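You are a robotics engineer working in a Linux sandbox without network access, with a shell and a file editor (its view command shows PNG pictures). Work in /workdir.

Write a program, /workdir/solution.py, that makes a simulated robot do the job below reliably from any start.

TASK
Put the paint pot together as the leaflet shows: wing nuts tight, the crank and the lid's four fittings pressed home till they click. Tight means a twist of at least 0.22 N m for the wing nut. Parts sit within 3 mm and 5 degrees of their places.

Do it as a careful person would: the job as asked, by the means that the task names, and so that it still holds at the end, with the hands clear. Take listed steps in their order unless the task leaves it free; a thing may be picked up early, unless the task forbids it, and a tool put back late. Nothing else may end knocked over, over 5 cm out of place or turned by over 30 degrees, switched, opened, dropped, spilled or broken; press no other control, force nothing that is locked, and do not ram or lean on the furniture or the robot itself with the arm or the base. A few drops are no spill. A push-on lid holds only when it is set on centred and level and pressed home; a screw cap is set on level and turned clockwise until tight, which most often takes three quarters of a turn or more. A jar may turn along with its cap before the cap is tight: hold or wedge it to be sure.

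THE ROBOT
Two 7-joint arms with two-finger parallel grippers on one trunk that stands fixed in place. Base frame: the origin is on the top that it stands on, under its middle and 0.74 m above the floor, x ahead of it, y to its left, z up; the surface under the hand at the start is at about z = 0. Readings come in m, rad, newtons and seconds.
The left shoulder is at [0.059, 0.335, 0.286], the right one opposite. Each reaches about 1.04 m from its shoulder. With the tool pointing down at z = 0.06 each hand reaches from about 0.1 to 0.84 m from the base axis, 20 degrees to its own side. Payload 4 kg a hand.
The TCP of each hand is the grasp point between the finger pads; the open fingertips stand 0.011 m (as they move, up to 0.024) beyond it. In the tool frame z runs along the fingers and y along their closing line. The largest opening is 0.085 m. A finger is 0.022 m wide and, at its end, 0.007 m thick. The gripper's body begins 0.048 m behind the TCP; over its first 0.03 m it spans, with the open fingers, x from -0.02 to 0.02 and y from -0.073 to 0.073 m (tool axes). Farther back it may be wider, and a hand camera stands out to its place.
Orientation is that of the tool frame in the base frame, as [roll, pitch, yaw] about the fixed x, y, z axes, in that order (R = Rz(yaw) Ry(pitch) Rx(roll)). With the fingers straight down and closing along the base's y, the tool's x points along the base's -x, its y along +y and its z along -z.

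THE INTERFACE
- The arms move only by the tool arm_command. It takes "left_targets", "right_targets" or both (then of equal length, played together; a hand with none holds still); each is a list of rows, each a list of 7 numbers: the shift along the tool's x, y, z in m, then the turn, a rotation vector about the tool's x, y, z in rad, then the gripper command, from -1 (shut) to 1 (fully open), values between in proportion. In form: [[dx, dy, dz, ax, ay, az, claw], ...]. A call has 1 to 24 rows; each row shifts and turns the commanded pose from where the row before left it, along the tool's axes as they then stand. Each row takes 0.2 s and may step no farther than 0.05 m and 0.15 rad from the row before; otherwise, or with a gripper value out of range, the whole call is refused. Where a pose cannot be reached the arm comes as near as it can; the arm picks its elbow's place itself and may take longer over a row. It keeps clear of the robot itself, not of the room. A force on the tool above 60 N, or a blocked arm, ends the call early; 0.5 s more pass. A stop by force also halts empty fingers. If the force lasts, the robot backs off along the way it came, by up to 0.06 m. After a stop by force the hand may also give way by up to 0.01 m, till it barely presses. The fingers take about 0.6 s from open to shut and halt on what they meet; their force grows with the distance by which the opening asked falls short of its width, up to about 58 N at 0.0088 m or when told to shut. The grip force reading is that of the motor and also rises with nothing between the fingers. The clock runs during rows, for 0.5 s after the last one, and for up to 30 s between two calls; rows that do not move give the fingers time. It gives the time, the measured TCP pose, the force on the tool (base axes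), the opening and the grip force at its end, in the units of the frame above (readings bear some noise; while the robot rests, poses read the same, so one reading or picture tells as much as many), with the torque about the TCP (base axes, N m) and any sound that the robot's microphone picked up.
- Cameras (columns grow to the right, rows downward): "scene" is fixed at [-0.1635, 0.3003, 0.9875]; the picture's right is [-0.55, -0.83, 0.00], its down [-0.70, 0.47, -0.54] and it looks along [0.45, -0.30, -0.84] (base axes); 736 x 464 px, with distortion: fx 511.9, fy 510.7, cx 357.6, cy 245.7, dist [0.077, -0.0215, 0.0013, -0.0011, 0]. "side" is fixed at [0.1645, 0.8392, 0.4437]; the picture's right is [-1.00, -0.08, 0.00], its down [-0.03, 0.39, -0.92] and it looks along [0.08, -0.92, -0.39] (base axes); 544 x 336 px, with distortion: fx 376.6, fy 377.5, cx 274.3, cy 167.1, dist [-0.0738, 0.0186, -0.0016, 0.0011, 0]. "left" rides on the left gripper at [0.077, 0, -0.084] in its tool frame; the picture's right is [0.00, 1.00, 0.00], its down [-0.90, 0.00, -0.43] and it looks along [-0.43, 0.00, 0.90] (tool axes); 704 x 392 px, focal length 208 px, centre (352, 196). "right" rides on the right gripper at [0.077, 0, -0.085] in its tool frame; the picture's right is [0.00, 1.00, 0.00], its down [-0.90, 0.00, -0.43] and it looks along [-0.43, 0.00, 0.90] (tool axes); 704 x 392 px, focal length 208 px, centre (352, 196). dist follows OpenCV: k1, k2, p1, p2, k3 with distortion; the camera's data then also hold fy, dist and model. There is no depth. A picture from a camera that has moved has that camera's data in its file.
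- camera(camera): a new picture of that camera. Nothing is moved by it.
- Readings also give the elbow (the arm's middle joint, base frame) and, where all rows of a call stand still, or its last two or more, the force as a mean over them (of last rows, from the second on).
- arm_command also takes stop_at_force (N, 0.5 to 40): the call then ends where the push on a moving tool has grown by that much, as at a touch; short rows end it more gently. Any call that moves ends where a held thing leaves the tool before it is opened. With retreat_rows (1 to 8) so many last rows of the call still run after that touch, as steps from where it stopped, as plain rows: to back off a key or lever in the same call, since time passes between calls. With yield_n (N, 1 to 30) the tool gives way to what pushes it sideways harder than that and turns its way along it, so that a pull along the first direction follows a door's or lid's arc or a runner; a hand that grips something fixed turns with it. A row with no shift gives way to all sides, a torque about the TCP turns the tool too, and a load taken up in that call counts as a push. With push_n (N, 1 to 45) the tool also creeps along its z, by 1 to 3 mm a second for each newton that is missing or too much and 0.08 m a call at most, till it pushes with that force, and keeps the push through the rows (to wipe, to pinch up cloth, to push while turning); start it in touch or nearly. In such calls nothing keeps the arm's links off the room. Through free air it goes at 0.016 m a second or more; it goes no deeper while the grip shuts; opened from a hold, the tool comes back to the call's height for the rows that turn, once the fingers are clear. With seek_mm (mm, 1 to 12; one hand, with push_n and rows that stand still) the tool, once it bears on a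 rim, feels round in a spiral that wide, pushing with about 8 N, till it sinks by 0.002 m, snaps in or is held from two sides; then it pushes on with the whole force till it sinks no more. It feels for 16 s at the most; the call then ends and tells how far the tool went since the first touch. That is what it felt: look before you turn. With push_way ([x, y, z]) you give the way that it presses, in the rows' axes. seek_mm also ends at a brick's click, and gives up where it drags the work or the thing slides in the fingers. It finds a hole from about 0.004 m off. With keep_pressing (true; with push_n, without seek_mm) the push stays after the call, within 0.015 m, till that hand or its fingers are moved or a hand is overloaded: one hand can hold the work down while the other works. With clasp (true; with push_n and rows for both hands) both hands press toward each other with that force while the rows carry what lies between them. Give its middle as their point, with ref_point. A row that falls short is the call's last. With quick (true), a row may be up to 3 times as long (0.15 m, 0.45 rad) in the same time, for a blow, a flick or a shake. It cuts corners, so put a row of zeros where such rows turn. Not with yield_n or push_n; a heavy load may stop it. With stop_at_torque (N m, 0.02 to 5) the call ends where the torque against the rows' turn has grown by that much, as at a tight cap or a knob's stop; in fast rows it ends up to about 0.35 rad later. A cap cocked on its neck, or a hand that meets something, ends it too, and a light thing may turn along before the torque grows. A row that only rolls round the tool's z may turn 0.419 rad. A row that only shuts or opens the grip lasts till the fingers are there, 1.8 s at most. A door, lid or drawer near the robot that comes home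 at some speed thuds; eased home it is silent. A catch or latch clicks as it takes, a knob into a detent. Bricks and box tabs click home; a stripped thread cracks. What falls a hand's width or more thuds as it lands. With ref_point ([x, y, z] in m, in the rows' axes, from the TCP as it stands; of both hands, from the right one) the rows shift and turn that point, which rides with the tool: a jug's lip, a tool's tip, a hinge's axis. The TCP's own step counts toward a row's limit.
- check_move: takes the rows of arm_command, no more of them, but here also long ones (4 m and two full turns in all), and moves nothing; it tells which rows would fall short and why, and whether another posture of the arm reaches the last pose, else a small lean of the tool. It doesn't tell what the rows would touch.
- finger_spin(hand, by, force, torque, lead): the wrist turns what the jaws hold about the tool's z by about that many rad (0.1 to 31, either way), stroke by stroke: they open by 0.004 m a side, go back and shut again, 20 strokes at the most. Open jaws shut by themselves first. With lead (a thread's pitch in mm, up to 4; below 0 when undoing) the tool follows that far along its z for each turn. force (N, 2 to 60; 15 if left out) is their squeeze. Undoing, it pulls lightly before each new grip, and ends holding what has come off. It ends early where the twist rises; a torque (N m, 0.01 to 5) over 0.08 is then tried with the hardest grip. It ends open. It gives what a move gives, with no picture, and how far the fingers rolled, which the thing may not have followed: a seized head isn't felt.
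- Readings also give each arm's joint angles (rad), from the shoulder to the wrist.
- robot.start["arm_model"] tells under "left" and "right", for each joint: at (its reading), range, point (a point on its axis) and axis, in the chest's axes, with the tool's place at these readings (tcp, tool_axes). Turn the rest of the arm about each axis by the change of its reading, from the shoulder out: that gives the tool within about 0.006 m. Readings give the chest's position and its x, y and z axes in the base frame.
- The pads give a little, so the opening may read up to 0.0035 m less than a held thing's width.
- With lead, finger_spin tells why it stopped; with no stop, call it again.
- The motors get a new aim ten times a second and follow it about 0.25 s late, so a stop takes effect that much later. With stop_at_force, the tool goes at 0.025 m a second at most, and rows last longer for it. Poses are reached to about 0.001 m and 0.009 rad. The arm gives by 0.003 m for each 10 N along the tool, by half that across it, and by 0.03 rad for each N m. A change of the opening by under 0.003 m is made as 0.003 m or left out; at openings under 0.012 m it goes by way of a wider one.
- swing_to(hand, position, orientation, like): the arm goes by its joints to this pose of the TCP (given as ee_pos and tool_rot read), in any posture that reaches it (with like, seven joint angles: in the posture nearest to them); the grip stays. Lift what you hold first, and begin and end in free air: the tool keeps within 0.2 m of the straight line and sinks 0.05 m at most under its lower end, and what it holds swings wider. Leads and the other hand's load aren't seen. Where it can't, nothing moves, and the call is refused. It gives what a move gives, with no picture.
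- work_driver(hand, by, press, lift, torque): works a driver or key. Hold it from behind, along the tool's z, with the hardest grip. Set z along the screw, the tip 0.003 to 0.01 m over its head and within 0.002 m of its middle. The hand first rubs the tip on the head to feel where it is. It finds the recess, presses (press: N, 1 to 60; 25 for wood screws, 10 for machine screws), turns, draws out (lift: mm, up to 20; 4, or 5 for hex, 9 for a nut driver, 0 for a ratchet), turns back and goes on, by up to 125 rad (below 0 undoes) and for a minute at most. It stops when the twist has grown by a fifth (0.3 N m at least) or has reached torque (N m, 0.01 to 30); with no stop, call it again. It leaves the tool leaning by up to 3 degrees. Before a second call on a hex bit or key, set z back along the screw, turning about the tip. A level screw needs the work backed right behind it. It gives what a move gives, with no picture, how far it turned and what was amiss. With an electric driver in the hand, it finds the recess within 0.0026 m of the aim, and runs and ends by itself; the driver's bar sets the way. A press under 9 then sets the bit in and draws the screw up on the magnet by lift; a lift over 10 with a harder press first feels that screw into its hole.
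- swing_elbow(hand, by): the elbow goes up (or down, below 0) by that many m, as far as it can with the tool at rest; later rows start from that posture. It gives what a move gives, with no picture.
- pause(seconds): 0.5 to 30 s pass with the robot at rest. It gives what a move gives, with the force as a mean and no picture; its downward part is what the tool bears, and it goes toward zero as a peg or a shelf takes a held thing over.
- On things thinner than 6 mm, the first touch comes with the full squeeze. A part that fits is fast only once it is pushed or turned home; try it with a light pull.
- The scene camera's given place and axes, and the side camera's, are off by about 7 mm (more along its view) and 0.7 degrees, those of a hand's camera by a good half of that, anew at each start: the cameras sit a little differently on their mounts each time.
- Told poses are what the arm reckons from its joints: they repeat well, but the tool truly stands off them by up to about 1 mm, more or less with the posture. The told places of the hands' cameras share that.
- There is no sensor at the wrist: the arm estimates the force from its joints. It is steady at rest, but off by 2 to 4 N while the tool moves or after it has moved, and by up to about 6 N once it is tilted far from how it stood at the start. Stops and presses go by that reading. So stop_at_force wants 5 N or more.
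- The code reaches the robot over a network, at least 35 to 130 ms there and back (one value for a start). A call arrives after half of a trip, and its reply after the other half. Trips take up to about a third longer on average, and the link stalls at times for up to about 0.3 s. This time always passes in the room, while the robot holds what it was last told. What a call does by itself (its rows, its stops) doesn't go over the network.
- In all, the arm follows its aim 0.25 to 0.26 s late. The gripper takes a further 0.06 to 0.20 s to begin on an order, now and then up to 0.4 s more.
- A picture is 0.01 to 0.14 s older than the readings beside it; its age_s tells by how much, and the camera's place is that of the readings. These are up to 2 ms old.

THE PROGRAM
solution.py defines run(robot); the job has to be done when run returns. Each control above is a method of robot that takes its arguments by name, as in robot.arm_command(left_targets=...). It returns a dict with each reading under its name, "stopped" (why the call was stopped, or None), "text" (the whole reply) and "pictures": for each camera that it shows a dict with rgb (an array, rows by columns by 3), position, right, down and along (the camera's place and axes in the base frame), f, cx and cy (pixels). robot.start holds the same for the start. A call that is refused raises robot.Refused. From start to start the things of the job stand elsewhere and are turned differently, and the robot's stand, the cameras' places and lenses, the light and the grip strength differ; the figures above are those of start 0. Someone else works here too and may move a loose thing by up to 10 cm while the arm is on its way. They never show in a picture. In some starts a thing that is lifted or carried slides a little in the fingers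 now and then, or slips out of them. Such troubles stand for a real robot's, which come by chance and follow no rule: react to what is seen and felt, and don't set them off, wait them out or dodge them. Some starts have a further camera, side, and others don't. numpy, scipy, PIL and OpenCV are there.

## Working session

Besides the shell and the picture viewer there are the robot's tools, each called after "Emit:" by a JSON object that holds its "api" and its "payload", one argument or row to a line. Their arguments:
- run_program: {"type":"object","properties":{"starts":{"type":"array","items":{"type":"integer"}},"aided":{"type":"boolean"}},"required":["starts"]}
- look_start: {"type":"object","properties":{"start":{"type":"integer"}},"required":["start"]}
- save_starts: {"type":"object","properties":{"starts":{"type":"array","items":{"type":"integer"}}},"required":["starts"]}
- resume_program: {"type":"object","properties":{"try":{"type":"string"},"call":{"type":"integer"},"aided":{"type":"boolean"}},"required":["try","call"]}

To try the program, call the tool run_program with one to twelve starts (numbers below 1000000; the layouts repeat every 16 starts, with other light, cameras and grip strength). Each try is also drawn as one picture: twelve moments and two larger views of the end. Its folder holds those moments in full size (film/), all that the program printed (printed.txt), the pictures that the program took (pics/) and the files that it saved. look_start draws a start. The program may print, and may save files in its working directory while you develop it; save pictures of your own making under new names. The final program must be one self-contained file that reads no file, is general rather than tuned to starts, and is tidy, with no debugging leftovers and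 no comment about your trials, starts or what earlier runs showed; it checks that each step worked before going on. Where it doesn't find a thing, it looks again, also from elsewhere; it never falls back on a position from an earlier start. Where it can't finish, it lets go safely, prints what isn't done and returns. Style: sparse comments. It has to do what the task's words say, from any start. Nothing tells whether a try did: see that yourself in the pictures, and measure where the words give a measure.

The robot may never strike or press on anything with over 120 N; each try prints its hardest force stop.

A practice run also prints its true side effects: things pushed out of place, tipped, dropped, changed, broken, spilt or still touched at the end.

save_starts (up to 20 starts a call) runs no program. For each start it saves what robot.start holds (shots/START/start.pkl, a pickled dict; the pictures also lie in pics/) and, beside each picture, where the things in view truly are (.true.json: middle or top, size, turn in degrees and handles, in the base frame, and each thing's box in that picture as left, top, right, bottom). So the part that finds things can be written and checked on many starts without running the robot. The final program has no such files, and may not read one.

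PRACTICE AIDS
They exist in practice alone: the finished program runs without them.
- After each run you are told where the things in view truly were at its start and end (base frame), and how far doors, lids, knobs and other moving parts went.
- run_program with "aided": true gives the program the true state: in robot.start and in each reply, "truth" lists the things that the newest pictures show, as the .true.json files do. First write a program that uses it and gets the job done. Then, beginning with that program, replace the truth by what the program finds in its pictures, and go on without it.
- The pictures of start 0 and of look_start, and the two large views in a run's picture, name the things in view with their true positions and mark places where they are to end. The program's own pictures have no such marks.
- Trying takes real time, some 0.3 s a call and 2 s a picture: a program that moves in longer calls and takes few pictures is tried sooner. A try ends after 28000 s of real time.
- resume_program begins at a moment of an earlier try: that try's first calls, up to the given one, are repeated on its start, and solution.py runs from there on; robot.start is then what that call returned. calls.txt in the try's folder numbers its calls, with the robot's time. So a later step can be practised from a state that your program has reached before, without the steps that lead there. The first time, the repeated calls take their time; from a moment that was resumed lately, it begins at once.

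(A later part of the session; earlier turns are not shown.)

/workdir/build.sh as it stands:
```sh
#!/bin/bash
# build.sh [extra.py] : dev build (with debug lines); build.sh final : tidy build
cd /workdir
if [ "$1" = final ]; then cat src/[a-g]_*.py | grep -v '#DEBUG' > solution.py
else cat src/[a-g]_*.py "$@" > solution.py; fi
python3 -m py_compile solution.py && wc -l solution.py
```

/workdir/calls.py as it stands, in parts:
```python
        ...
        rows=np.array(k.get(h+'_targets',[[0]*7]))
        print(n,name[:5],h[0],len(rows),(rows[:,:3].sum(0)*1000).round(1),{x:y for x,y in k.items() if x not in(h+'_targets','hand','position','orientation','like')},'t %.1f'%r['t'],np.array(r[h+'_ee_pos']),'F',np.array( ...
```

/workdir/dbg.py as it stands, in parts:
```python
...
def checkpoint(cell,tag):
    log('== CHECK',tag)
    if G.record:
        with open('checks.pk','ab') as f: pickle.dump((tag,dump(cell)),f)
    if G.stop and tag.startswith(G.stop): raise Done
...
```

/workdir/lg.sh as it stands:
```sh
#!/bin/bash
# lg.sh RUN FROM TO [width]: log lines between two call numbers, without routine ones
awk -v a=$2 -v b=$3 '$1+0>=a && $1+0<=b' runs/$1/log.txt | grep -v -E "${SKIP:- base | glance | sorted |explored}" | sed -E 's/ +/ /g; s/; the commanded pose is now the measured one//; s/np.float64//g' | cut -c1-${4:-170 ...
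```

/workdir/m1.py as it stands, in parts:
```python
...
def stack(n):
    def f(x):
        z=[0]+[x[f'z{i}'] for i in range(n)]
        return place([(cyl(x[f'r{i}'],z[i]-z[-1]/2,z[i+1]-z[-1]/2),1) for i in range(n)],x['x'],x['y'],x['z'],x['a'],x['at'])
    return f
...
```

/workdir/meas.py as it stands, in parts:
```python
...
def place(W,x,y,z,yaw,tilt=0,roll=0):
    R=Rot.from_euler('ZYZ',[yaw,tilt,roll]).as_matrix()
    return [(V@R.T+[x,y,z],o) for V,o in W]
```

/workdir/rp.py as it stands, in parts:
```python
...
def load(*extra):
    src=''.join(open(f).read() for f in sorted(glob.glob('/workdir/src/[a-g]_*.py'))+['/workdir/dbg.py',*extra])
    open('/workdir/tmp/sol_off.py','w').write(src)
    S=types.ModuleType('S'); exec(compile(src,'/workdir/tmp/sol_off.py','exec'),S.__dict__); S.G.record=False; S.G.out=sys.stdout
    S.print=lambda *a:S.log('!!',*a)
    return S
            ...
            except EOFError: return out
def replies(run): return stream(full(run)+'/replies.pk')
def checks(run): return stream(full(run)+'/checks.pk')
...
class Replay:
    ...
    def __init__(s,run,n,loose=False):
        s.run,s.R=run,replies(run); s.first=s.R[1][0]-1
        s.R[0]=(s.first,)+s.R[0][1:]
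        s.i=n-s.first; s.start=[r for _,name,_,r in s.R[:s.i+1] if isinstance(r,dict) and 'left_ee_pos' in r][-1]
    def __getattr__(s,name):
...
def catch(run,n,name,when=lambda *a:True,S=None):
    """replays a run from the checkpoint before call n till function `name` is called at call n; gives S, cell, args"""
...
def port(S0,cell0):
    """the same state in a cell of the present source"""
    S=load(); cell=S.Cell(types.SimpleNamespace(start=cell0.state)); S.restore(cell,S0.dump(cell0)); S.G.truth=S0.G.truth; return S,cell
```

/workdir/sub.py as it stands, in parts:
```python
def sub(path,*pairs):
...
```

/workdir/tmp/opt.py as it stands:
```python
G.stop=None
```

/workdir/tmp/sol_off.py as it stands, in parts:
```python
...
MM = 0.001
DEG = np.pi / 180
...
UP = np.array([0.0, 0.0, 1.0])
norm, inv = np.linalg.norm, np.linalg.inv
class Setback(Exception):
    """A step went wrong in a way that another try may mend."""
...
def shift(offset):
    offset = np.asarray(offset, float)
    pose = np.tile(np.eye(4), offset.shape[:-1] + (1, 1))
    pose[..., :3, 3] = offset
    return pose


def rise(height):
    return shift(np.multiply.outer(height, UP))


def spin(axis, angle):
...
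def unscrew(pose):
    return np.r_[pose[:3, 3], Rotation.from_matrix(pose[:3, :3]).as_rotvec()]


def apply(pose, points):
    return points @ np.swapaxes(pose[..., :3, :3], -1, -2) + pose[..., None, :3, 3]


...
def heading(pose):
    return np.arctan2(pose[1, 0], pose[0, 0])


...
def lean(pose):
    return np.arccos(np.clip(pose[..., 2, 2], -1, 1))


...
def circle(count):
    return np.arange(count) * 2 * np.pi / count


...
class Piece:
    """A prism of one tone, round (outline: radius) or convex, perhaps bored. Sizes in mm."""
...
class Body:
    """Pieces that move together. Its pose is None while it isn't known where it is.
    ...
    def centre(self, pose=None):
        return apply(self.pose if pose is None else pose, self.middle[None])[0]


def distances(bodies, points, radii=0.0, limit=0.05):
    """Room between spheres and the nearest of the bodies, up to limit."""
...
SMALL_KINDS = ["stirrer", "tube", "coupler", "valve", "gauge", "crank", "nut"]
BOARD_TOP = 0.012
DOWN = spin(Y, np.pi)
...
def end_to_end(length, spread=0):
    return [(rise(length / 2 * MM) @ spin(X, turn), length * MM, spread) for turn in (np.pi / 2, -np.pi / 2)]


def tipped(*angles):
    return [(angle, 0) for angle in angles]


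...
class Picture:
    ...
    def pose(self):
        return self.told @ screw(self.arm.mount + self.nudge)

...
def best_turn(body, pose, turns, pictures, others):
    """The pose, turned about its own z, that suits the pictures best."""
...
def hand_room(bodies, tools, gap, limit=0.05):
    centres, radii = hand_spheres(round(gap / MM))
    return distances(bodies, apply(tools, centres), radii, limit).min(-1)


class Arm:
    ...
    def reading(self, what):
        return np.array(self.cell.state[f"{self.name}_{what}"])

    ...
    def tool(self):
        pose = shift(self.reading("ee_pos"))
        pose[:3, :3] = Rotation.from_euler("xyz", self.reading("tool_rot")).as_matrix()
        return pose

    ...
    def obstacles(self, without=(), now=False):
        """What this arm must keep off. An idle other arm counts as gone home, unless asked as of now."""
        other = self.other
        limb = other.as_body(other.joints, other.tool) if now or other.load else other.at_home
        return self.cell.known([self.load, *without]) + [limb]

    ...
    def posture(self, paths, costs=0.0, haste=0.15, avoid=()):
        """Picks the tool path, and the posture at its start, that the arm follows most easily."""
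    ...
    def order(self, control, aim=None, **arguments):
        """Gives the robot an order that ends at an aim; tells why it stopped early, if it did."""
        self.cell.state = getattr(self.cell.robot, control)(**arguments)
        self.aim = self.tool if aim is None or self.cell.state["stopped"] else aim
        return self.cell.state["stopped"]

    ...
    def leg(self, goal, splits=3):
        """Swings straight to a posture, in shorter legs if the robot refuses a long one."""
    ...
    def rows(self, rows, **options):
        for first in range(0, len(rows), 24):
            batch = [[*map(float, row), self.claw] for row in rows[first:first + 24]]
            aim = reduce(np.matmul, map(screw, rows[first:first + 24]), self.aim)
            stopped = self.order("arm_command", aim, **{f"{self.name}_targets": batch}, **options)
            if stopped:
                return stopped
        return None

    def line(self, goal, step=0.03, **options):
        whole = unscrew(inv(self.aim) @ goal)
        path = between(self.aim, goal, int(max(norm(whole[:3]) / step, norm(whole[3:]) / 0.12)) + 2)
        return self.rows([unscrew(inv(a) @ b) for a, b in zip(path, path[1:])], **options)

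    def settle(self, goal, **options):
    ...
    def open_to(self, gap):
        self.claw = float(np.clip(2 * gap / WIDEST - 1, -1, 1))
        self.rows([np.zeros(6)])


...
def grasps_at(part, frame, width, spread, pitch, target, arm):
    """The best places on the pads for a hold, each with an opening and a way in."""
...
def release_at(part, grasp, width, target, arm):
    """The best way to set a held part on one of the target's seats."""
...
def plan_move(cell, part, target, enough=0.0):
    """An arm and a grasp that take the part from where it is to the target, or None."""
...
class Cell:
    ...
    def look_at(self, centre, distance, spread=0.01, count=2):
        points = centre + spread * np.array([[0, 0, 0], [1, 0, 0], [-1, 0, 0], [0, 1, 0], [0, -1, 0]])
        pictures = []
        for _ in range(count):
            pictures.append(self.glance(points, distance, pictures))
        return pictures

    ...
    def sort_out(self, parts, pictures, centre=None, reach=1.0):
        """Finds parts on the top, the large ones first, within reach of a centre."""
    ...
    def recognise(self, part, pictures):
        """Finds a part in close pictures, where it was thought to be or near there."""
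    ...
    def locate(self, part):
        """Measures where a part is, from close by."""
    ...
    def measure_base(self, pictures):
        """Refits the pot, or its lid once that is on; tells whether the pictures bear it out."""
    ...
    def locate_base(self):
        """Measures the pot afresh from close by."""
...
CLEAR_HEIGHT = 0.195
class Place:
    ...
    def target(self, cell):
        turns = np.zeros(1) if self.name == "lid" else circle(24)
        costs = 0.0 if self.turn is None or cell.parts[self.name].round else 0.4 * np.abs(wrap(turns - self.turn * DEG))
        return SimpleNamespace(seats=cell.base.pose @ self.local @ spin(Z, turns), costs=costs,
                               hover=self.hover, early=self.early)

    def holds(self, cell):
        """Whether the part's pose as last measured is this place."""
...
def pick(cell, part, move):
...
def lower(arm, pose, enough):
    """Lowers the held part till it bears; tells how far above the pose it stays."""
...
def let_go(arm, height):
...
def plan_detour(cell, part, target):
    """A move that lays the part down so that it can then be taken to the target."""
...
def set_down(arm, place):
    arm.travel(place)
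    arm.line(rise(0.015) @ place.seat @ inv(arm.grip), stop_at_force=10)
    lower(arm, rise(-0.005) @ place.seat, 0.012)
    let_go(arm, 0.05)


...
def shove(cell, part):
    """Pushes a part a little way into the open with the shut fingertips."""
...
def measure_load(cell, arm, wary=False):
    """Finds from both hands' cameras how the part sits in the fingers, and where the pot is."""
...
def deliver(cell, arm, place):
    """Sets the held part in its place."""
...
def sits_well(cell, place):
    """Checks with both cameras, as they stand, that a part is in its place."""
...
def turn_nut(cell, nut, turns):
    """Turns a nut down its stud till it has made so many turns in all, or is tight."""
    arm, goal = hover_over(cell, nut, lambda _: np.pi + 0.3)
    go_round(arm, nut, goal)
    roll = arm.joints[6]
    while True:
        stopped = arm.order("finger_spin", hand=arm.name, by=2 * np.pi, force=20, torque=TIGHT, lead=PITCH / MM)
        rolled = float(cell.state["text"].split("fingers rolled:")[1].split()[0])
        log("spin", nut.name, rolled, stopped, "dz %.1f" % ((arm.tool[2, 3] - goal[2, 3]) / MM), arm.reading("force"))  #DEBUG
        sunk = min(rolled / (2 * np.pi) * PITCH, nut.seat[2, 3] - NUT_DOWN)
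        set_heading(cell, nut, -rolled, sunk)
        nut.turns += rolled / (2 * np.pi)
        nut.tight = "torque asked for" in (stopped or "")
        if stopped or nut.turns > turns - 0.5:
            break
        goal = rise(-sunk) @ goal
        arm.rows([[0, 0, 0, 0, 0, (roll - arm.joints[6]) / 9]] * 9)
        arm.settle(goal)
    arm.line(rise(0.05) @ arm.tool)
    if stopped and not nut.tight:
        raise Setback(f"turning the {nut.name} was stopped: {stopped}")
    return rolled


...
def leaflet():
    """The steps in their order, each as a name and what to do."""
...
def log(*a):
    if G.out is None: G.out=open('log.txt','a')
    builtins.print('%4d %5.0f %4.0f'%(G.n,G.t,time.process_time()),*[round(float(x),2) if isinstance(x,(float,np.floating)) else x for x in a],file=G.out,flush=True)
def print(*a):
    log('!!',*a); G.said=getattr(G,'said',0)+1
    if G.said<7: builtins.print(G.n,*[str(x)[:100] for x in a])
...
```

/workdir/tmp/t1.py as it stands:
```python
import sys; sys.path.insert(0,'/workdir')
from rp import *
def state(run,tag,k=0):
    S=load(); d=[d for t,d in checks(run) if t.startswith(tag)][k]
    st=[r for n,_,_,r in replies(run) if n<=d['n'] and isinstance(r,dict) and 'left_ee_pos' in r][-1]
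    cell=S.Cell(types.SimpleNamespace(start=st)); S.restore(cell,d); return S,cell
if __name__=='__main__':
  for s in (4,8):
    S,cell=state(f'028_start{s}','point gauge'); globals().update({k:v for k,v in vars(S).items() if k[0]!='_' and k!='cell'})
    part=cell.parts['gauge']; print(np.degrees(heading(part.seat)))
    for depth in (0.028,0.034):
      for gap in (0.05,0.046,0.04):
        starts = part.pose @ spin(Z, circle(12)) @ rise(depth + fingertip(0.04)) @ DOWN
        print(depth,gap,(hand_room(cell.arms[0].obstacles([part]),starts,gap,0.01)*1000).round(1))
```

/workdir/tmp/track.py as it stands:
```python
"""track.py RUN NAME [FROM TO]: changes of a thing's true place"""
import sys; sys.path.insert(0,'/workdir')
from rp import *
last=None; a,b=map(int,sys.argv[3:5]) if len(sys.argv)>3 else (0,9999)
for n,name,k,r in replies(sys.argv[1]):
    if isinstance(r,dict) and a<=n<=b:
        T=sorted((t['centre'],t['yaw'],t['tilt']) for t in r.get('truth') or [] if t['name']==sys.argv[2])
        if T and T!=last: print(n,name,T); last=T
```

View /workdir/tmp/v.png

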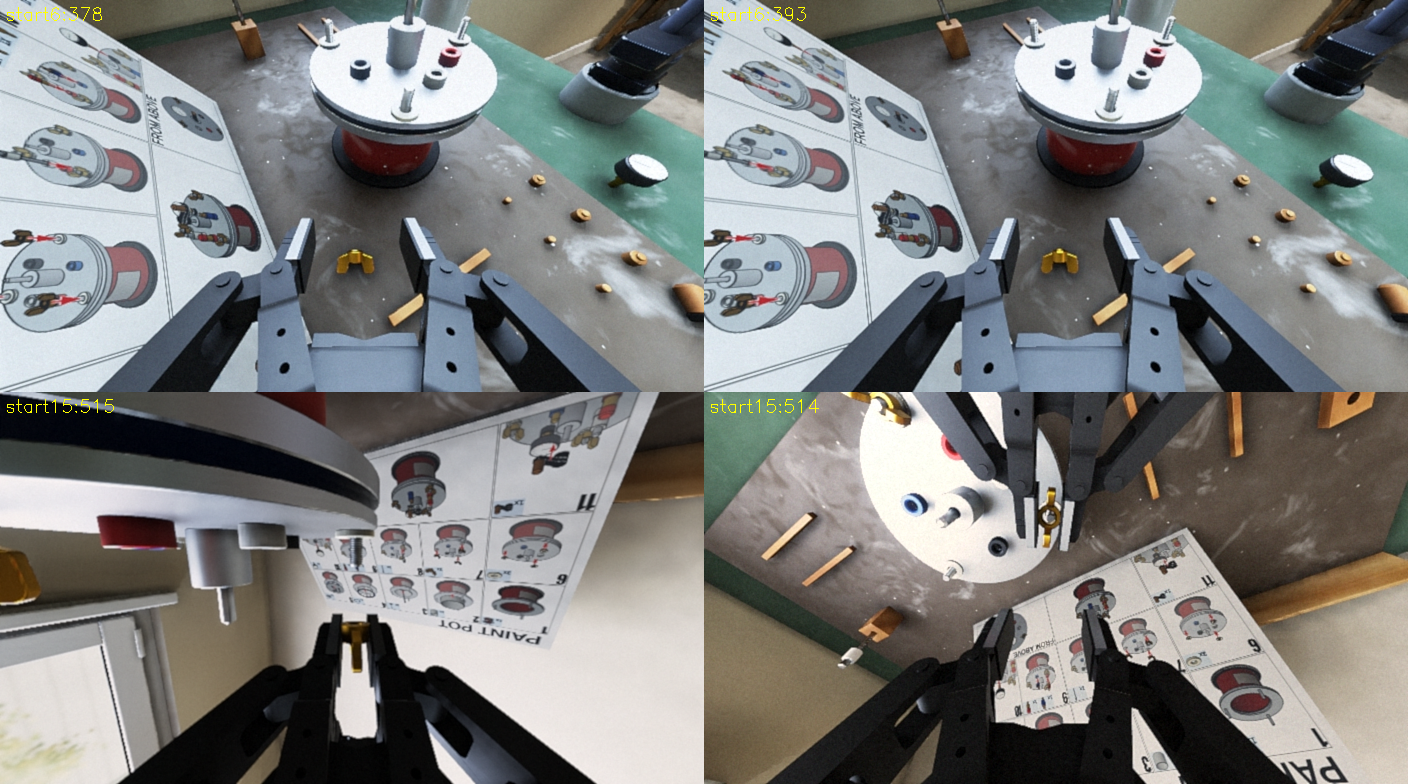

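```bash
cd /workdir; cat > tmp/picks.py <<'E'
import sys,glob,re
for pat in sys.argv[2:]:
  for f in sorted(glob.glob(f'/workdir/runs/{pat}/log.txt')):
    L=[re.sub(r' +',' ',l.strip()) for l in open(f)]; out=[]
    for i,l in enumerate(L):
        if f' pick {sys.argv[1]}' in l:
            rest=[m for m in L[:i] if ' confirm ' in m][-1].split('tilt')[-1].strip()
            j=next((j for j in range(i+1,len(L)) if '== CHECK' in L[j]),len(L)); seg=' '.join(L[i:j])
            g=re.search(r'gap ([\d.]+) of ([\d.]+)',seg); res=re.findall(r'!! [^:]*: (?:the )?(.{0,22})',seg)
            out.append('%s %s t%s%s g%s %s'%(l.split()[0],rest,re.search(r'tilts \[ ?(.*?)\]',l)[1].replace('.','').replace('  ',' ').replace(' ','/'),'T' if 'True' in l else '',g and g[2],res[0] if res else 'ok' if 'sits' in seg else 'laid'))
    print(f.split('/')[-2],' | '.join(out))
E
python3 tmp/picks.py nut '026_*' '027_*' '028_*'
```

```text
026_start0 338 90/90 t15/4T g21.5 laid | 361 90/90 t17/75T g36.6 ok | 480 90/90 t15/75 g37.2 ok | 586 90/90 t31/60T g36.6 no free way for the le
026_start1 383 90/90 t30/60 g37.2 ok | 490 90/90 t45/45T g35.2 laid | 513 116/116 t4/4T g37.2 laid | 540 116/115 t41/75T g37.2 ok | 655 90/90 t31/60T g36.6 ok
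026_start2 414 90/90 t15/75 g37.2 ok | 512 90/90 t17/75T g36.6 ok | 625 90/90 t46/45T g36.6 ok
026_start3 
026_start4 361 90/90 t45/45T g36.6 ok
026_start5 330 90/90 t45/45T g36.6 ok | 433 90/90 t15/75T g35.2 no free way for the ri | 576 90/90 t33/4 g37.2 laid | 599 116/116 t41/75T g37.2 ok
028_start10 353 90/90 t31/60T g36.6 ok | 412 90/90 t15/15 g35.2 fingers missed the nut | 430 34/140 t20/15 g35.2 fingers missed the nut | 448 90/90 t45/45 g37.2 ok | 509 90/90 t16/19 g21.5 laid | 534 90/90 t31/60T g36.6 ok
028_start11 348 90/90 t45/45T g37.2 ok | 413 90/90 t16/19 g21.5 laid | 437 116/116 t41/75T g37.2 ok | 499 90/90 t16/75T g36.6 ok
028_start12 
028_start13 334 90/90 t15/4T g21.5 laid | 356 116/116 t41/75T g37.2 ok | 424 90/90 t45/45T g36.6 ok | 485 90/90 t17/75T g36.6 ok
028_start14 
028_start15 335 90/90 t1/4 g21.5 nut 1 slipped out of t | 361 116/116 t4/4T g37.2 laid | 384 116/116 t41/75T g37.2 ok | 475 90/90 t13/11 g21.5 laid | 496 90/90 t15/75T g35.2 nut 2 isn't seen well  | 630 5/17 t5/0 gNone nut 2 isn't where it w
028_start4 364 90/90 t45/45T g36.6 ok | 440 90/90 t1/4 g21.5 laid | 462 116/116 t6/4T g37.2 laid | 485 116/116 t41/75T g37.2 ok | 548 90/90 t16/19 g21.5 laid | 572 90/90 t16/75T g36.6 ok
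028_start5 338 90/90 t18/19T g21.5 laid | 368 116/116 t41/75T g37.2 ok | 430 90/90 t15/75T g35.2 ok | 473 2/0 t2/0 g35.2 nut 2 slipped out of t | 546 90/90 t14/11 g21.5 laid | 570 116/116 t4/4T g37.2 laid | 592 116/116 t56/60T g37.2 nut 2 slipped out of t
028_start6 336 90/90 t3/0T g35.2 fingers missed the nut | 352 116/116 t11/11T g37.2 laid | 374 116/116 t56/60T gNone fingers met something  | 390 116/116 t56/60T gNone fingers met something  | 405 116/116 t56/60T g37.2 ok | 468 90/90 t31/60T g36.6 ok | 530 90/90 t17/19 g21.5 laid | 554 90/90 t16/75T g36.6 ok
028_start7 426 90/90 t31/60T g36.6 ok | 486 90/90 t30/60T g36.6 ok | 551 90/90 t45/45 g36.6 nut 3 slipped out of t | 582 0/0 t0/0 g36.6 ok
028_start8 345 90/90 t15/4T g21.5 laid | 367 116/115 t56/60T gNone fingers met something  | 384 116/115 t56/60T g37.2 ok | 446 90/90 t15/11T g21.5 laid | 471 116/115 t4/4T g37.2 laid | 496 116/116 t41/75T g37.2 ok | 558 90/90 t45/45T g36.6 ok
028_start9 
```

```bash
cd /workdir; ./lg.sh 028_start7 700 860 190; python3 tmp/track.py 028_start7 'pickup tube' 700 800 | tail -12
```

```text
 704 1802 263 confirm tube [ 0.455 -0.385 0.072] 0.67 [[0.54, 0.66], [0.8, 0.63]] err [-0.4 0.3 0. ] tilt 0/0
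 704 1802 263 holds tube aside 391.6 high -31.8 lean 0.2
 704 1802 263 pick tube right cost 1.4 tilts [0. 0.] open 34 touch False
 707 1812 263 hover tube [ 0.455 -0.385 0.072] 0.68 0.67 err [-0.2 0.5 0. ] tilt 0/0
 711 1818 263 gripped tube gap 17.9 of 18.0
 720 1832 266 held tube [ 0.369 -0. 0.221] 0.48 [[0.45, 0.69], [0.51, 0.66]] slid [ 5.5 0.9 -2.9 0.2 -3.4 -0.7] err [-0.6 -2.3 5.8] tilt 3/2
 724 1837 269 held tube [ 0.369 -0.001 0.199] 0.49 [[0.43, 0.67], [0.55, 0.67]] slid [ 0.2 -0. -0.6 -0. 0. 0. ] err [ 0.1 -1.1 5.5] tilt 0/2
 726 1844 269 lowered tube above 34.4 [-1.1 0.4 2.8] True
 727 1847 269 >> arm_command ['heard: snap'] stopped in row 8 (right hand): the force on the tool changed by as much as was asked; the commanded pose now lies on the row's line, as far along
 727 1847 269 lowered tube above 4.9 [ 2.3 -4.7 0.5] True
 728 1864 269 seek t: 1864.0
 729 1865 269 lowered tube above 4.2 [0.1 1.8 2.7] True
 735 1870 269 sits tube [ 0.369 -0.001 0.103] 0.39 err [-0.7 0.9 -1.2] tilt 0/0
 735 1870 269 == CHECK tube 1
 744 1884 272 confirm tube [ 0.369 -0.002 0.102] 0.57 [[0.62, 0.8], [0.54, 0.48]] err [-1.2 -0. -2.3] tilt 1/0
 744 1884 272 holds tube aside 0.8 high -2.1 lean 1.0
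 744 1884 272 == CHECK press_home tube 0
 750 1893 272 press touch tube above 1.9 [ 1.4 -0.3 2.1]
 761 1902 272 pressed tube False 0.02 above 1.7 [ -7.6 -10.3 43.9]
 768 1908 272 press touch tube above 1.9 [ 0.3 -0.1 1.9]
 779 1917 272 pressed tube False 0.02 above 1.7 [-8.5 -9.5 43.9]
 786 1924 272 press touch tube above 1.7 [0.7 0.8 1. ]
 797 1933 272 pressed tube False 0.02 above 1.4 [-8.2 -8.6 42.9]
 799 1935 272 !! the tube didn't click
 799 1935 272 == CHECK press_home tube 1
 804 1940 272 press touch tube above 1.8 [-1.5 1.6 1.7]
 815 1948 272 pressed tube False 0.02 above 1.5 [-10.6 -8.4 43.5]
 822 1955 272 press touch tube above 1.9 [1.1 1. 2.3]
 833 1964 272 pressed tube False 0.02 above 1.6 [-7.9 -9.3 43.8]
 840 1971 272 press touch tube above 1.8 [-1.3 0.6 2.4]
 851 1980 272 pressed tube False 0.02 above 1.5 [-10. -9.2 43.9]
 853 1982 272 !! the tube didn't click
 853 1982 272 == CHECK press_home tube 2
 858 1987 272 press touch tube above 1.9 [0.4 1.6 2.4]
712 arm_command [([0.455, -0.385, 0.158], -90.0, 1)]
713 swing_to [([0.369, 0.001, 0.315], 3.0, 2)]
714 swing_to [([0.37, 0.001, 0.214], 3.0, 2)]
716 swing_to [([0.37, 0.002, 0.215], 3.0, 2)]
721 arm_command [([0.37, 0.0, 0.218], 4.0, 2)]
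722 arm_command [([0.369, 0.0, 0.193], 4.0, 2)]
725 arm_command [([0.37, 0.0, 0.193], 4.0, 2)]
726 arm_command [([0.37, -0.001, 0.133], 4.0, 4)]
727 arm_command [([0.37, -0.002, 0.104], 4.0, 0)]
728 arm_command [([0.37, -0.002, 0.104], 5.0, 0)]
730 arm_command [([0.37, -0.002, 0.104], 4.0, 0)]
791 arm_command [([0.37, -0.001, 0.104], 4.0, 0)]
```

```bash
cd /workdir; grep -h -E "press touch|pressed|lowered (tube|coupler|valve|gauge)" runs/028_start{4,8,10,13}/log.txt runs/026_start5/log.txt | sed -E 's/ +/ /g' | cut -d' ' -f5- | cut -c1-70 | paste - - - | column -t -s$'\t' | cut -c1-200
```

```text
bash: column: command not found
```

```bash
cd /workdir; cat > tmp/t3.py <<'E'
from t1 import *
import time
S0,c0,a=catch('028_start7',198,'fetch')
S,cell=port(S0,c0); globals().update({k:v for k,v in vars(S).items() if k[0]!='_' and k!='cell'})
part=cell.parts['gasket']; place=[s[1].keywords['place'] for s in leaflet() if s[0]=='gasket'][0]
for n,p in cell.parts.items(): print(n,None if p.pose is None else (p.centre().round(3),round(np.degrees(lean(p.pose)))))
t=time.time(); m=plan_move(cell,part,place.target(cell),2.5); print(m and m.cost,time.time()-t)
arm=cell.arms[1]; tg=place.target(cell)
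for f,w,sp in part.holds[::8]:
    o=grasps_at(part,f,w,sp,0,tg,arm); print(len(o), o and (o[0].cost, arm.posture([o[0].path]) is not None, release_at(part,o[0].grasp,w,tg,arm) is not None))
E
cd tmp; python3 t3.py
```

```text
 198     0    3 !! pot (array([ 0.37 , -0.045,  0.079]), 1)
 198     0    3 !! lid (array([0.43 , 0.186, 0.042]), 0)
 198     0    3 !! liner (array([ 0.37 , -0.044,  0.07 ]), 0)
 198     0    3 !! stirrer (array([ 0.369, -0.044,  0.101]), 1)
 198     0    3 !! gasket (array([ 0.301, -0.375,  0.025]), 0)
 198     0    3 !! tube (array([ 0.454, -0.385,  0.072]), 0)
 198     0    3 !! coupler (array([0.303, 0.239, 0.022]), 88)
 198     0    3 !! valve (array([0.157, 0.293, 0.008]), 83)
 198     0    3 !! gauge (array([0.433, 0.434, 0.033]), 6)
 198     0    3 !! crank (array([0.155, 0.227, 0.009]), 88)
 198     0    3 !! washer 1 (array([0.245, 0.216, 0.023]), 5)
 198     0    3 !! nut 1 (array([0.298, 0.146, 0.019]), 90)
 198     0    3 !! washer 2 (array([0.244, 0.106, 0.023]), 3)
 198     0    3 !! nut 2 (array([0.235, 0.37 , 0.019]), 98)
 198     0    3 !! washer 3 (array([0.244, 0.16 , 0.023]), 7)
 198     0    3 !! nut 3 (array([0.151, 0.036, 0.008]), 97)
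 198     0   28 !! None 26.83
 198     0   28 !! 3 (np.float64(0.6428571428571428), True, False)
 198     0   28 !! 3 (np.float64(1.2857142857142856), False, False)
 198     0   28 !! 3 (np.float64(1.2857142857142856), False, False)
 198     0   28 !! 3 (np.float64(0.7316939844805026), False, False)
 198     0   28 !! 3 (np.float64(1.2857142857142856), False, False)
 198     0   28 !! 3 (np.float64(1.3357142857142856), True, False)
```

```bash
cd /workdir; cat >> tmp/t3.py <<'E'
f,w,sp=part.holds[0]; o=grasps_at(part,f,w,sp,0,tg,arm)[0]
paths = rise(np.linspace(tg.hover, tg.early, 4)) @ (tg.seats @ o.grasp)[:, None]
others=arm.obstacles([part])
print((hand_room(others,paths,w+0.006,0.007)*1000).round(1).T)
print(np.degrees(lean(cell.base.pose)), cell.base.pose[:3,3], cell.parts['liner'].seat[:3,3], np.degrees(lean(cell.parts['liner'].seat)))
print([round(grasps_at(part,f@spin(Y,p),w,sp,p,tg,arm).__len__()) for p in circle(24)])
print(o.grasp)
E
cd tmp; sed -i 's/^t=time.*$//' t3.py; python3 t3.py | tail -13 | cut -c1-220; cd ..; ./lg.sh 028_start7 60 198 150 | grep -E "sits|holds|!!|base"|tail
```

```text
 198     0    3 !! 3 (np.float64(0.7316939844805026), False, False)
 198     0    3 !! 3 (np.float64(1.2857142857142856), False, False)
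 198     0    3 !! 3 (np.float64(1.3357142857142856), True, False)
 198     0    3 !! [[ 7.   7.   7.   7.   7.   7.   7.   7.   7.   7.   7.   7.   7.   7.   7.   7.   7.   7.   7.   7.   7.   7.   7.   7. ]
 [ 7.   7.   7.   7.   7.   7.   7.   7.   7.   7.   7.   7.   7.   7.   7.   7.   7.   7.   7.   7.   7.   7.   7.   7. ]
 [ 7.   7.   7.  -0.4 -1.7  7.   7.   7.   7.   7.   7.   4.8 -1.7  5.5  7.   7.   7.   7.   7.   7.  -1.7 -0.9  7.   7. ]
 [-1.3 -1.5 -1.2 -1.7 -5.4 -0.4 -0.2 -0.1 -0.1 -0.2 -0.5 -0.7 -4.3 -1.3 -1.4 -1.4 -1.3 -1.5 -1.6 -1.6 -5.6 -1.8 -1.5 -1.4]]
 198     0    3 !! 0.71 [ 0.3697 -0.0456  0.0126] [0.0002 0.0017 0.0092] 0.59
 198     0    4 !! [3, 3, 3, 0, 0, 0, 0, 0, 0, 0, 0, 0, 0, 0, 0, 0, 0, 0, 0, 0, 0, 3, 3, 3]
 198     0    4 !! [[-0.      1.      0.      0.061 ]
 [ 1.      0.     -0.      0.    ]
 [-0.      0.     -1.      0.0205]
 [ 0.      0.      0.      1.    ]]
 119 376 121 holds liner aside 223.0 high -6.8 lean 0.4
 151 430 133 sits liner [ 0.369 -0.044 0.07 ] 0.58 err [0. 0.3 1.3] tilt 0/0
 151 430 133 holds liner aside 1.3 high 1.2 lean 0.6
 162 453 137 holds stirrer aside 151.6 high -13.1 lean 0.2
 190 500 147 sits stirrer [ 0.369 -0.044 0.101] 0.57 err [ 0.4 -0.2 0.4] tilt 1/0
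 190 500 147 holds stirrer aside 0.6 high -0.2 lean 0.1
 198 516 148 holds gasket aside 337.0 high -94.7 lean 0.7
```

```bash
cd /workdir; cat > tmp/t4.py <<'E'
import sys; sys.path.insert(0,'/workdir')
from rp import *
for run in sorted(glob.glob('/workdir/runs/02[2-8]_*')):
    if not os.path.exists(run+'/replies.pk'): continue
    last={}; out=[]
    for n,name,k,r in replies(run):
        if not isinstance(r,dict) or 'left_ee_pos' not in r: continue
        T={}
        for t in r.get('truth') or []: T.setdefault(t['name'],[]).append(t)
        H=np.array([r['left_ee_pos'],r['right_ee_pos']])
        for nm,L in T.items():
            C=np.array([t['centre'] for t in L])
            if nm in last and len(last[nm][0])==len(C):
                for c,t in zip(C,L):
                    d=np.linalg.norm(last[nm][0]-c,axis=1)
                    if d.min()>0.012 and np.abs(last[nm][0][:,2]-c[2]).min()<0.013 and np.linalg.norm(H-c,axis=1).min()>0.04 and c[2]<0.09 and d.min()<0.13: out.append('%d %s %.0fmm'%(n,nm.split()[-1],d.min()*1000))
            last[nm]=(C,)
    print(run[14:],out[:7])
E
python3 tmp/t4.py | cut -c1-200
```

```text
023_start0 []
023_start1 []
023_start2 []
024_start0 ['190 liner 14mm']
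025_start0 ['262 washer 13mm', '543 nut 81mm']
025_start1 []
025_start2 ['65 liner 60mm', '66 liner 29mm']
025_start3 []
026_start0 []
026_start1 []
026_start2 []
026_start3 []
026_start4 []
026_start5 []
027_start5 []
028_start10 ['439 nut 21mm']
028_start11 ['147 gasket 29mm']
028_start12 []
028_start13 ['720 valve 62mm']
028_start14 []
028_start15 ['344 nut 15mm']
028_start4 []
028_start5 ['622 liner 51mm', '622 pot 50mm']
028_start6 []
028_start7 ['203 gasket 28mm', '545 nut 72mm', '546 nut 17mm']
028_start8 []
028_start9 []
```

```bash
cd /workdir; cat > tmp/e1.py <<'E'
import sys; sys.path.insert(0,'/workdir')
from sub import sub
sub('b_models',
'''    A hold is a tool pose at the point between the pads, a width, and how far the two contacts lie
    to either side of the closing line.
''','''    A hold is a tool pose at the point between the pads, a width, how far the two contacts lie
    to either side of the closing line, and how much worse than the best hold it is.
''',
'''def hold(point, width, direction, spread=0):
    return shift(np.array(point) * MM) @ spin(Z, direction - np.pi / 2) @ DOWN, width * MM, spread


def across(height, width):
    return [hold((0, 0, height), width, a) for a in circle(24)]
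''','''def hold(point, width, direction, spread=0, cost=0):
    return shift(np.array(point) * MM) @ spin(Z, direction - np.pi / 2) @ DOWN, width * MM, spread, cost


def across(height, width, cost=0):
    return [hold((0, 0, height), width, a, cost=cost) for a in circle(24)]
''',
'''def both_ways(point, width, skews=(0,)):
    return [hold(point, width * np.cos(a * DEG), a * DEG + turn, max(width / 2 * np.sin(abs(a) * DEG) - 1.5, 0))
            for a in skews for turn in (0, np.pi)]
''','''def both_ways(point, width, directions=(0,), spread=0, cost=0):
    return [hold(point, width, a * DEG + turn, spread, cost) for a in directions for turn in (0, np.pi)]
''',
'length * MM, spread) for turn','length * MM, spread, 0) for turn',
'''Piece("steel", 4, 0, 154)], across(144, 8),
             rests=tipped(0, 100)),''','''Piece("steel", 4, 0, 154)],
             across(144, 8) + across(45, 8, 1), rests=tipped(0, 100)),''',
'across(101, 18), rests','across(101, 18) + across(60, 8, 1.5), rests',
'across(24, 18), rests','across(24, 18) + end_to_end(42), rests',
'across(32, 17), rests','across(32, 17) + end_to_end(38), rests',
'''both_ways((36, 0, 33), 16), round_=False, rests=''','''both_ways((36, 0, 33), 16) + both_ways((0, 0, 12), 20, [90]), round_=False,
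             rests=''',
'''both_ways((0, 0, 17), 37.2, (0, 10, -10, 19, -19)) + end_to_end(21.5, 8), round_=False,
''','''both_ways((0, 0, 17), 37.2) + both_ways((0, 0, 17), 36.6, (10, -10), 1.7, 0.3)
                          + end_to_end(21.5, 8), round_=False,
''',
'''shift([0.186, 0, 0.012]) @ spin(Y, 36 * DEG)''','shift([0.184, 0, 0.012]) @ spin(Y, 32 * DEG)',
'(0, 300), (-212, 212), (0, 330)','(0, 300), (-222, 222), (0, 335)')
sub('d_plan',
'for frame, _, _ in part.holds])','for frame, *_ in part.holds])',
'''0.1 * cell.random.random(len(frames))
''','''0.1 * cell.random.random(len(frames))
    costs += np.repeat([cost for *_, cost in part.holds], 24)
''',
'part.holds[k // 24][1:]','part.holds[k // 24][1:3]')
sub('d_arm',
('    def order(self','    def leg(self'),'''    def order(self, control, aim=None, **arguments):
        """Gives the robot an order that ends at an aim; tells why it stopped early, if it did."""
        state = self.cell.state = getattr(self.cell.robot, control)(**arguments)
        self.aim = self.tool if aim is None or state["stopped"] else aim
        if self.cell.holder:
            self.cell.holder.check_load(state["text"])
        return state["stopped"]

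    def rest(self, seconds=0.5):
        self.order("pause", self.aim, seconds=seconds)

    def check_load(self, news):
        part = self.load
        part.tight |= "snap" in news
        if "left the tool" in news or self.gap < min(0.4 * self.width, 0.0015):
            self.load, part.pose, part.last = None, None, self.tool[:3, 3]
            self.open_to(self.width + 0.007)
            if part.last[2] < 0.25:
                self.cell.doubt = True
                self.line(rise(0.04) @ self.tool, stop_at_force=10)
            raise Setback(f"the {part.name} slipped out of the fingers")
        if abs(self.gap - self.width) > 0.003:
            self.width, self.troubles = self.gap, 2
            raise Setback(f"the {part.name} has twisted in the fingers")

    def halted(self, why):
        self.cell.doubt, self.aim = True, self.tool
        self.rest(1.0)
        raise Setback(f"the {self.name} arm was halted: {why}")

''',
('    def settle(self','    def open_to'),'''    def settle(self, goal, **options):
        force = self.reading("force")
        for _ in range(3):
            stopped = self.line(goal, **options)
            miss = unscrew(inv(self.tool) @ goal)
            if not stopped and norm(miss[:3]) < 0.0013 and norm(miss[3:]) < 0.014:
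                break
            if stopped or norm(miss[:3]) > 0.01 or norm(self.reading("force") - force) > 11:
                self.halted(stopped or "it fell short")
            self.aim = self.tool

''')
sub('e_cell',
'''    def known(self, without=()):''','''    @property
    def holder(self):
        return next((arm for arm in self.arms if arm.load), None)

    def known(self, without=()):''',
'''        """The pot's pose, turned so that its studs stand where they are seen."""
        pot = self.parts["pot"]
        return best_turn(Body("studs", pot.pieces[3:]), pose, circle(240), pictures, self.known([pot]))''',
'''        """The pot's pose, turned so that its studs stand where they are seen and about as in the leaflet."""
        pot = self.parts["pot"]
        turns = heading(self.bench.pose) - heading(pose) + np.arange(-45, 46, 1.5) * DEG
        return best_turn(Body("studs", pot.pieces[3:]), pose, turns, pictures, self.known([pot]))''',
'''        earlier = part.pose
        self.sort_out([part], pictures, centre, 0.03''','''        if not part.round and part.kind in SMALL_KINDS and lean(part.pose) < 0.2:
            part.pose = best_turn(part, part.pose, circle(36), pictures, self.known())
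        earlier = part.pose
        self.sort_out([part], pictures, centre, 0.03''',
'''                if self.recognise(part, self.look_at(part.last, 0.13 + 1.1 * part.reach, 0.5 * part.reach)):
                    return
''','''                pictures = self.look_at(part.last, 0.13 + 1.1 * part.reach, 0.5 * part.reach)
                if self.recognise(part, pictures):
                    if part is not self.base and norm((part.centre() - self.base.centre())[:2]) < 0.09:
                        self.measure_base(pictures)
                    return
''')
sub('f_handle',
'''        if part.kind == "nut":
            return aside < 0.003 and -0.009 < high < 0.004 and lean(pose) < 0.25
        if part.kind in SMALL_KINDS[1:]:
            return aside < 0.003 and abs(high) < 0.005 and lean(pose) < 0.2
''','''        if part.kind == "nut":
            return aside < 0.005 and -0.009 < high < 0.004 and lean(pose) < 0.25
        if part.kind in SMALL_KINDS[1:]:
            return aside < 0.004 and abs(high) < 0.005 and lean(pose) < 0.2
''',
'''    arm.origin, part.pose = part.pose, None
    arm.settle(shift(move.path[0, :3, 3] - move.path[2, :3, 3]) @ arm.tool)
''','''    arm.origin, part.pose, part.tight = part.pose, None, False
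    arm.settle(shift(move.path[0, :3, 3] - move.path[2, :3, 3]) @ arm.tool, stop_at_force=20)
''',
'''        arm.check_load()
        above = arm.tool[2, 3] - goal[2, 3]
''','''        above = 0.0 if arm.load.tight else arm.tool[2, 3] - goal[2, 3]
''',
('    grid = np.stack(np.meshgrid(np.arange(-0.08','    first = spots['),'''    grid = np.stack(np.meshgrid(np.arange(-0.12, 0.13, 0.02), np.arange(-0.3, 0.4, 0.02), 0.09), -1).reshape(-1, 3)
    spots = apply(cell.bench.pose, grid)
    room = np.minimum(distances(cell.known([part]), spots, limit=0.078),
                      2 * distances(cell.known([part, cell.stand]), spots - 0.045 * UP, limit=0.033) + 0.012)
    room += 0.25 * distances(cell.known([part]), spots + 0.08 * UP, limit=0.15)
    room -= 0.02 * norm(spots - [0.42, 0, 0], axis=1)
''',
('def put_aside(','def shove('),'''def put_aside(cell, arm):
    """Lays the held part back, or on a clear spot, if need be just as it hangs under an upright hand."""
    part = arm.load
    stops = list(resting_places(cell, part))
    if part.reach > 0.055:
        stops.insert(0, SimpleNamespace(seats=arm.origin[None], costs=0.0, hover=0.08, early=0.003))
    hanging = shift(-part.centre(DOWN @ arm.grip) * [1, 1, 0]) @ DOWN @ arm.grip
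    hanging = rise(-apply(hanging, part.corners)[:, 2].min()) @ hanging
    for spot in clear_spots(cell, part):
        stops.append(SimpleNamespace(seats=spot @ spin(Z, circle(12)) @ hanging, costs=0.0, hover=0.07, early=0.02))
    for stop in stops:
        place = release_at(part, inv(arm.grip), arm.width, stop, arm)
        if place:
            with suppress(NoWay):
                return set_down(arm, place)
    raise Setback(f"no place to lay the {part.name} down")


''',
'''def resting_places(cell, part):
    """For each way that a part can lie, poses of it on a clear spot of the board."""
''','''def clear_spots(cell, part):
    """Two places on the board, well apart, with room for a part and a hand."""
''',
'''    for spot, rest in product((first, second), part.rests):
''','''    return shift([[*spot[:2], BOARD_TOP] for spot in (first, second)])


def resting_places(cell, part):
    """For each way that a part can lie, poses of it on a clear spot."""
    for spot, rest in product(clear_spots(cell, part), part.rests):
''',
'poses = shift([*spot[:2], BOARD_TOP]) @ spin(Z, circle(12)) @ rest','poses = spot @ spin(Z, circle(12)) @ rest',
'''    arm.line(rise(0.015) @ place.seat @ inv(arm.grip), stop_at_force=10)
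    lower(arm, rise(-0.005) @ place.seat, 0.012)
''','''    arm.line(rise(0.025) @ place.seat @ inv(arm.grip), stop_at_force=10)
    lower(arm, rise(-0.005) @ place.seat, 0.012)
''',
'''distances(others, slid).min() > 0:''','''distances(others, slid).min() > min(present - 0.001, 0):''',
'''    paths, costs = [], []
''','''    paths, costs, present = [], [], distances(others, skin + 0.002 * UP).min()
''',
'''np.array(paths), 0, np.array(costs))''','''np.array(paths), 0, costs + 2 * cell.random.random(len(costs)))''',
('def fetch(','def measure_load('),'''def fetch(cell, part, place, failures, relaid):
    """Picks a located part up for its place, or lays it better, or pushes it; gives the arm that holds it, if any.

    Failures counts the earlier tries at the part as it lies now.
    """
    move = plan_move(cell, part, place.target(cell), 2.5)
    stubborn = failures % 5 if part.kind in SMALL_KINDS else 0
    if stubborn < 4 and (move is None or stubborn > 1 or (move.cost > 6 and not relaid)):
        detour = plan_detour(cell, part, place.target(cell))
        if detour and (move is None or stubborn > 1
                       or max(detour.onward, detour.cost - detour.onward) < move.cost - 1):
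            return set_down(pick(cell, part, detour), detour.place)
    return pick(cell, part, move) if move and stubborn < 4 else shove(cell, part)


''',
'''    arm.check_load()
    part.pose, pads =''','''    part.pose, pads =''',
'''[0][:200])  #DEBUG
    arm.check_load()
''','''[0][:200])  #DEBUG
''',
('def install(','\0'),'''def install(cell, place):
    """Gets a part into its place, whatever goes wrong on the way."""
    part = cell.parts[place.name]
    searches, relaid, spots = 0, False, []
    for arm in cell.arms:
        arm.barred.clear()
    for attempt in range(16):
        checkpoint(cell, f"{place.name} {attempt}")  #DEBUG
        try:
            if not cell.holder:
                seat = place.target(cell).seats[0]
                if part.pose is None and part.last is not None and norm(part.last[:2] - seat[:2, 3]) < 0.04 + part.reach:
                    part.pose = seat
                cell.locate(part)
                if place.holds(cell):
                    return
                spots.append(part.centre())
                failures = sum(norm(spot - spots[-1]) < 0.006 for spot in spots[:-1])
                relaid = fetch(cell, part, place, failures, relaid) is None
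            if cell.holder:
                deliver(cell, cell.holder, place)
                if sits_well(cell, place):
                    return
        except Setback as setback:
            print(f"{place.name}: {setback}")
            searches += isinstance(setback, Lost)
            if searches > 2:
                raise
            recover(cell)
    raise Setback(f"the {place.name} isn't in its place")


def recover(cell):
    """Takes stock after a setback."""
    arm = cell.holder
    try:
        if arm and arm.line(rise(max(CLEAR_HEIGHT - (arm.tool @ arm.grip)[2, 3], 0)) @ arm.aim, stop_at_force=15):
            let_go(arm, 0.04)
        if cell.holder and arm.troubles >= 2:
            put_aside(cell, arm)
        if not cell.holder and cell.doubt:
            cell.locate_base()
            cell.doubt = False
    except Setback as setback:
        print(setback)
    for arm in cell.arms:
        arm.troubles = arm.troubles + 1 if arm.load else 0
''')
sub('g_job',
'"gauge": (0.028, 0.04','"gauge": (0.034, 0.04',
'''    for attempt in range(3):
        tips =''','''    for _ in range(3):
        if part.tight:
            return
        tips =''',
'''        clicked, depth, rest = "snap" in cell.state["text"], 0.0, None
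''','''        part.tight, depth = "snap" in cell.state["text"], 0.0
''',
'while not clicked and','while not part.tight and',
'clicked, depth = "snap" in cell.state["text"], depth','part.tight, depth = "snap" in cell.state["text"], depth',
'part.name, clicked, depth','part.name, part.tight, depth',
'''        if clicked:
            return
    raise Setback(f"the {part.name} didn't click")''','''    if not part.tight:
        raise Setback(f"the {part.name} didn't click")''',
'''    elif part.kind in ("washer", *SMALL_KINDS[1:]):
        height = np.clip(part.seat[2, 3] - place.local[2, 3], -0.002, 0.002)
''','''    elif part.kind != "stirrer":
        height = np.clip(part.seat[2, 3] - place.local[2, 3], -0.002, 0.002) * (part.kind in SMALL_KINDS)
''')
E
cat sub.py; python3 tmp/e1.py; ./build.sh dbg.py tmp/opt.py; grep -n check_load src/*
```

```text
def sub(path,*pairs):
    path='/workdir/'+path if '/' in path or path=='dbg.py' else __import__('glob').glob('/workdir/src/%s*'%path)[0]
    s=open(path).read()
    for a,b in zip(pairs[::2],pairs[1::2]):
        if isinstance(a,tuple):
            i=s.index(a[0]); j=s.index(a[1],i) if a[1] else len(s); s=s[:i]+b+s[j:]; continue
        assert s.count(a)==1,(path,a,s.count(a))
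        s=s.replace(a,b)
    open(path,'w').write(s)
2160 solution.py
src/d_arm.py:236:            self.cell.holder.check_load(state["text"])
src/d_arm.py:242:    def check_load(self, news):
src/f_handle.py:106:        arm.check_load()
src/f_handle.py:228:    arm.check_load()
src/f_handle.py:292:    arm.check_load()
src/f_handle.py:370:                arm.check_load()Traceback (most recent call last):
  File "/workdir/tmp/e1.py", line 120, in <module>
    sub('f_handle',
    ~~~^^^^^^^^^^^^
    '''        if part.kind == "nut":
    ^^^^^^^^^^^^^^^^^^^^^^^^^^^^^^^^^
    ...<135 lines>...
            arm.troubles = arm.troubles + 1 if arm.load else 0
            ^^^^^^^^^^^^^^^^^^^^^^^^^^^^^^^^^^^^^^^^^^^^^^^^^^
    ''')
    ^^^^
  File "/workdir/sub.py", line 6, in sub
    i=s.index(a[0]); j=s.index(a[1],i) if a[1] else len(s); s=s[:i]+b+s[j:]; continue
                       ~~~~~~~^^^^^^^^
ValueError: substring not found
```

```bash
cd /workdir; cp bak/src_ctx7a/* src/; sed -i "s/('def install(','\\\\0')/('def install(',None)/" tmp/e1.py; python3 tmp/e1.py; ./build.sh dbg.py tmp/opt.py; grep -n check_load src/*; cat > tmp/t5.py <<'E'
import sys; sys.path.insert(0,'/workdir')
from rp import *
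for run in sorted(glob.glob('/workdir/runs/028_*')):
    claw={'left':1,'right':1}; g0={}; out=[]; texts=set()
    for n,name,k,r in replies(run):
        if not isinstance(r,dict) or 'left_ee_pos' not in r: continue
        for h in claw:
            if name=='finger_spin' and k['hand']==h: claw[h]=1; g0.pop(h,0)
            if h+'_targets' in k:
                c=k[h+'_targets'][-1][-1]
                if c==-1 and claw[h]!=-1: g0[h]=r[h+'_finger_gap']
                if c!=-1: g0.pop(h,0)
                claw[h]=c
            if h in g0 and abs(g0[h]-r[h+'_finger_gap'])>0.0012: out.append('%d %.1f>%.1f%s'%(n,g0[h]*1000,r[h+'_finger_gap']*1000,'L' if 'left the tool' in r['text'] else '')); g0[h]=r[h+'_finger_gap']
    print(run[14:],out)
E
python3 tmp/t5.py | cut -c1-250
```

```text
2166 solution.py
src/d_arm.py:236:            self.cell.holder.check_load(state["text"])
src/d_arm.py:242:    def check_load(self, news):
028_start10 []
028_start11 []
028_start12 ['234 30.1>28.5', '1122 30.1>28.8']
028_start13 []
028_start14 ['540 29.9>28.4', '832 29.9>28.4', '1137 29.9>28.4']
028_start15 ['344 21.2>0.0L', '507 36.0>15.7']
028_start4 ['150 10.7>0.0L']
028_start5 ['456 36.0>15.3', '482 36.0>0.0L', '619 36.8>4.8L']
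028_start6 []
028_start7 ['563 36.8>0.0L']
028_start8 []
028_start9 []
```

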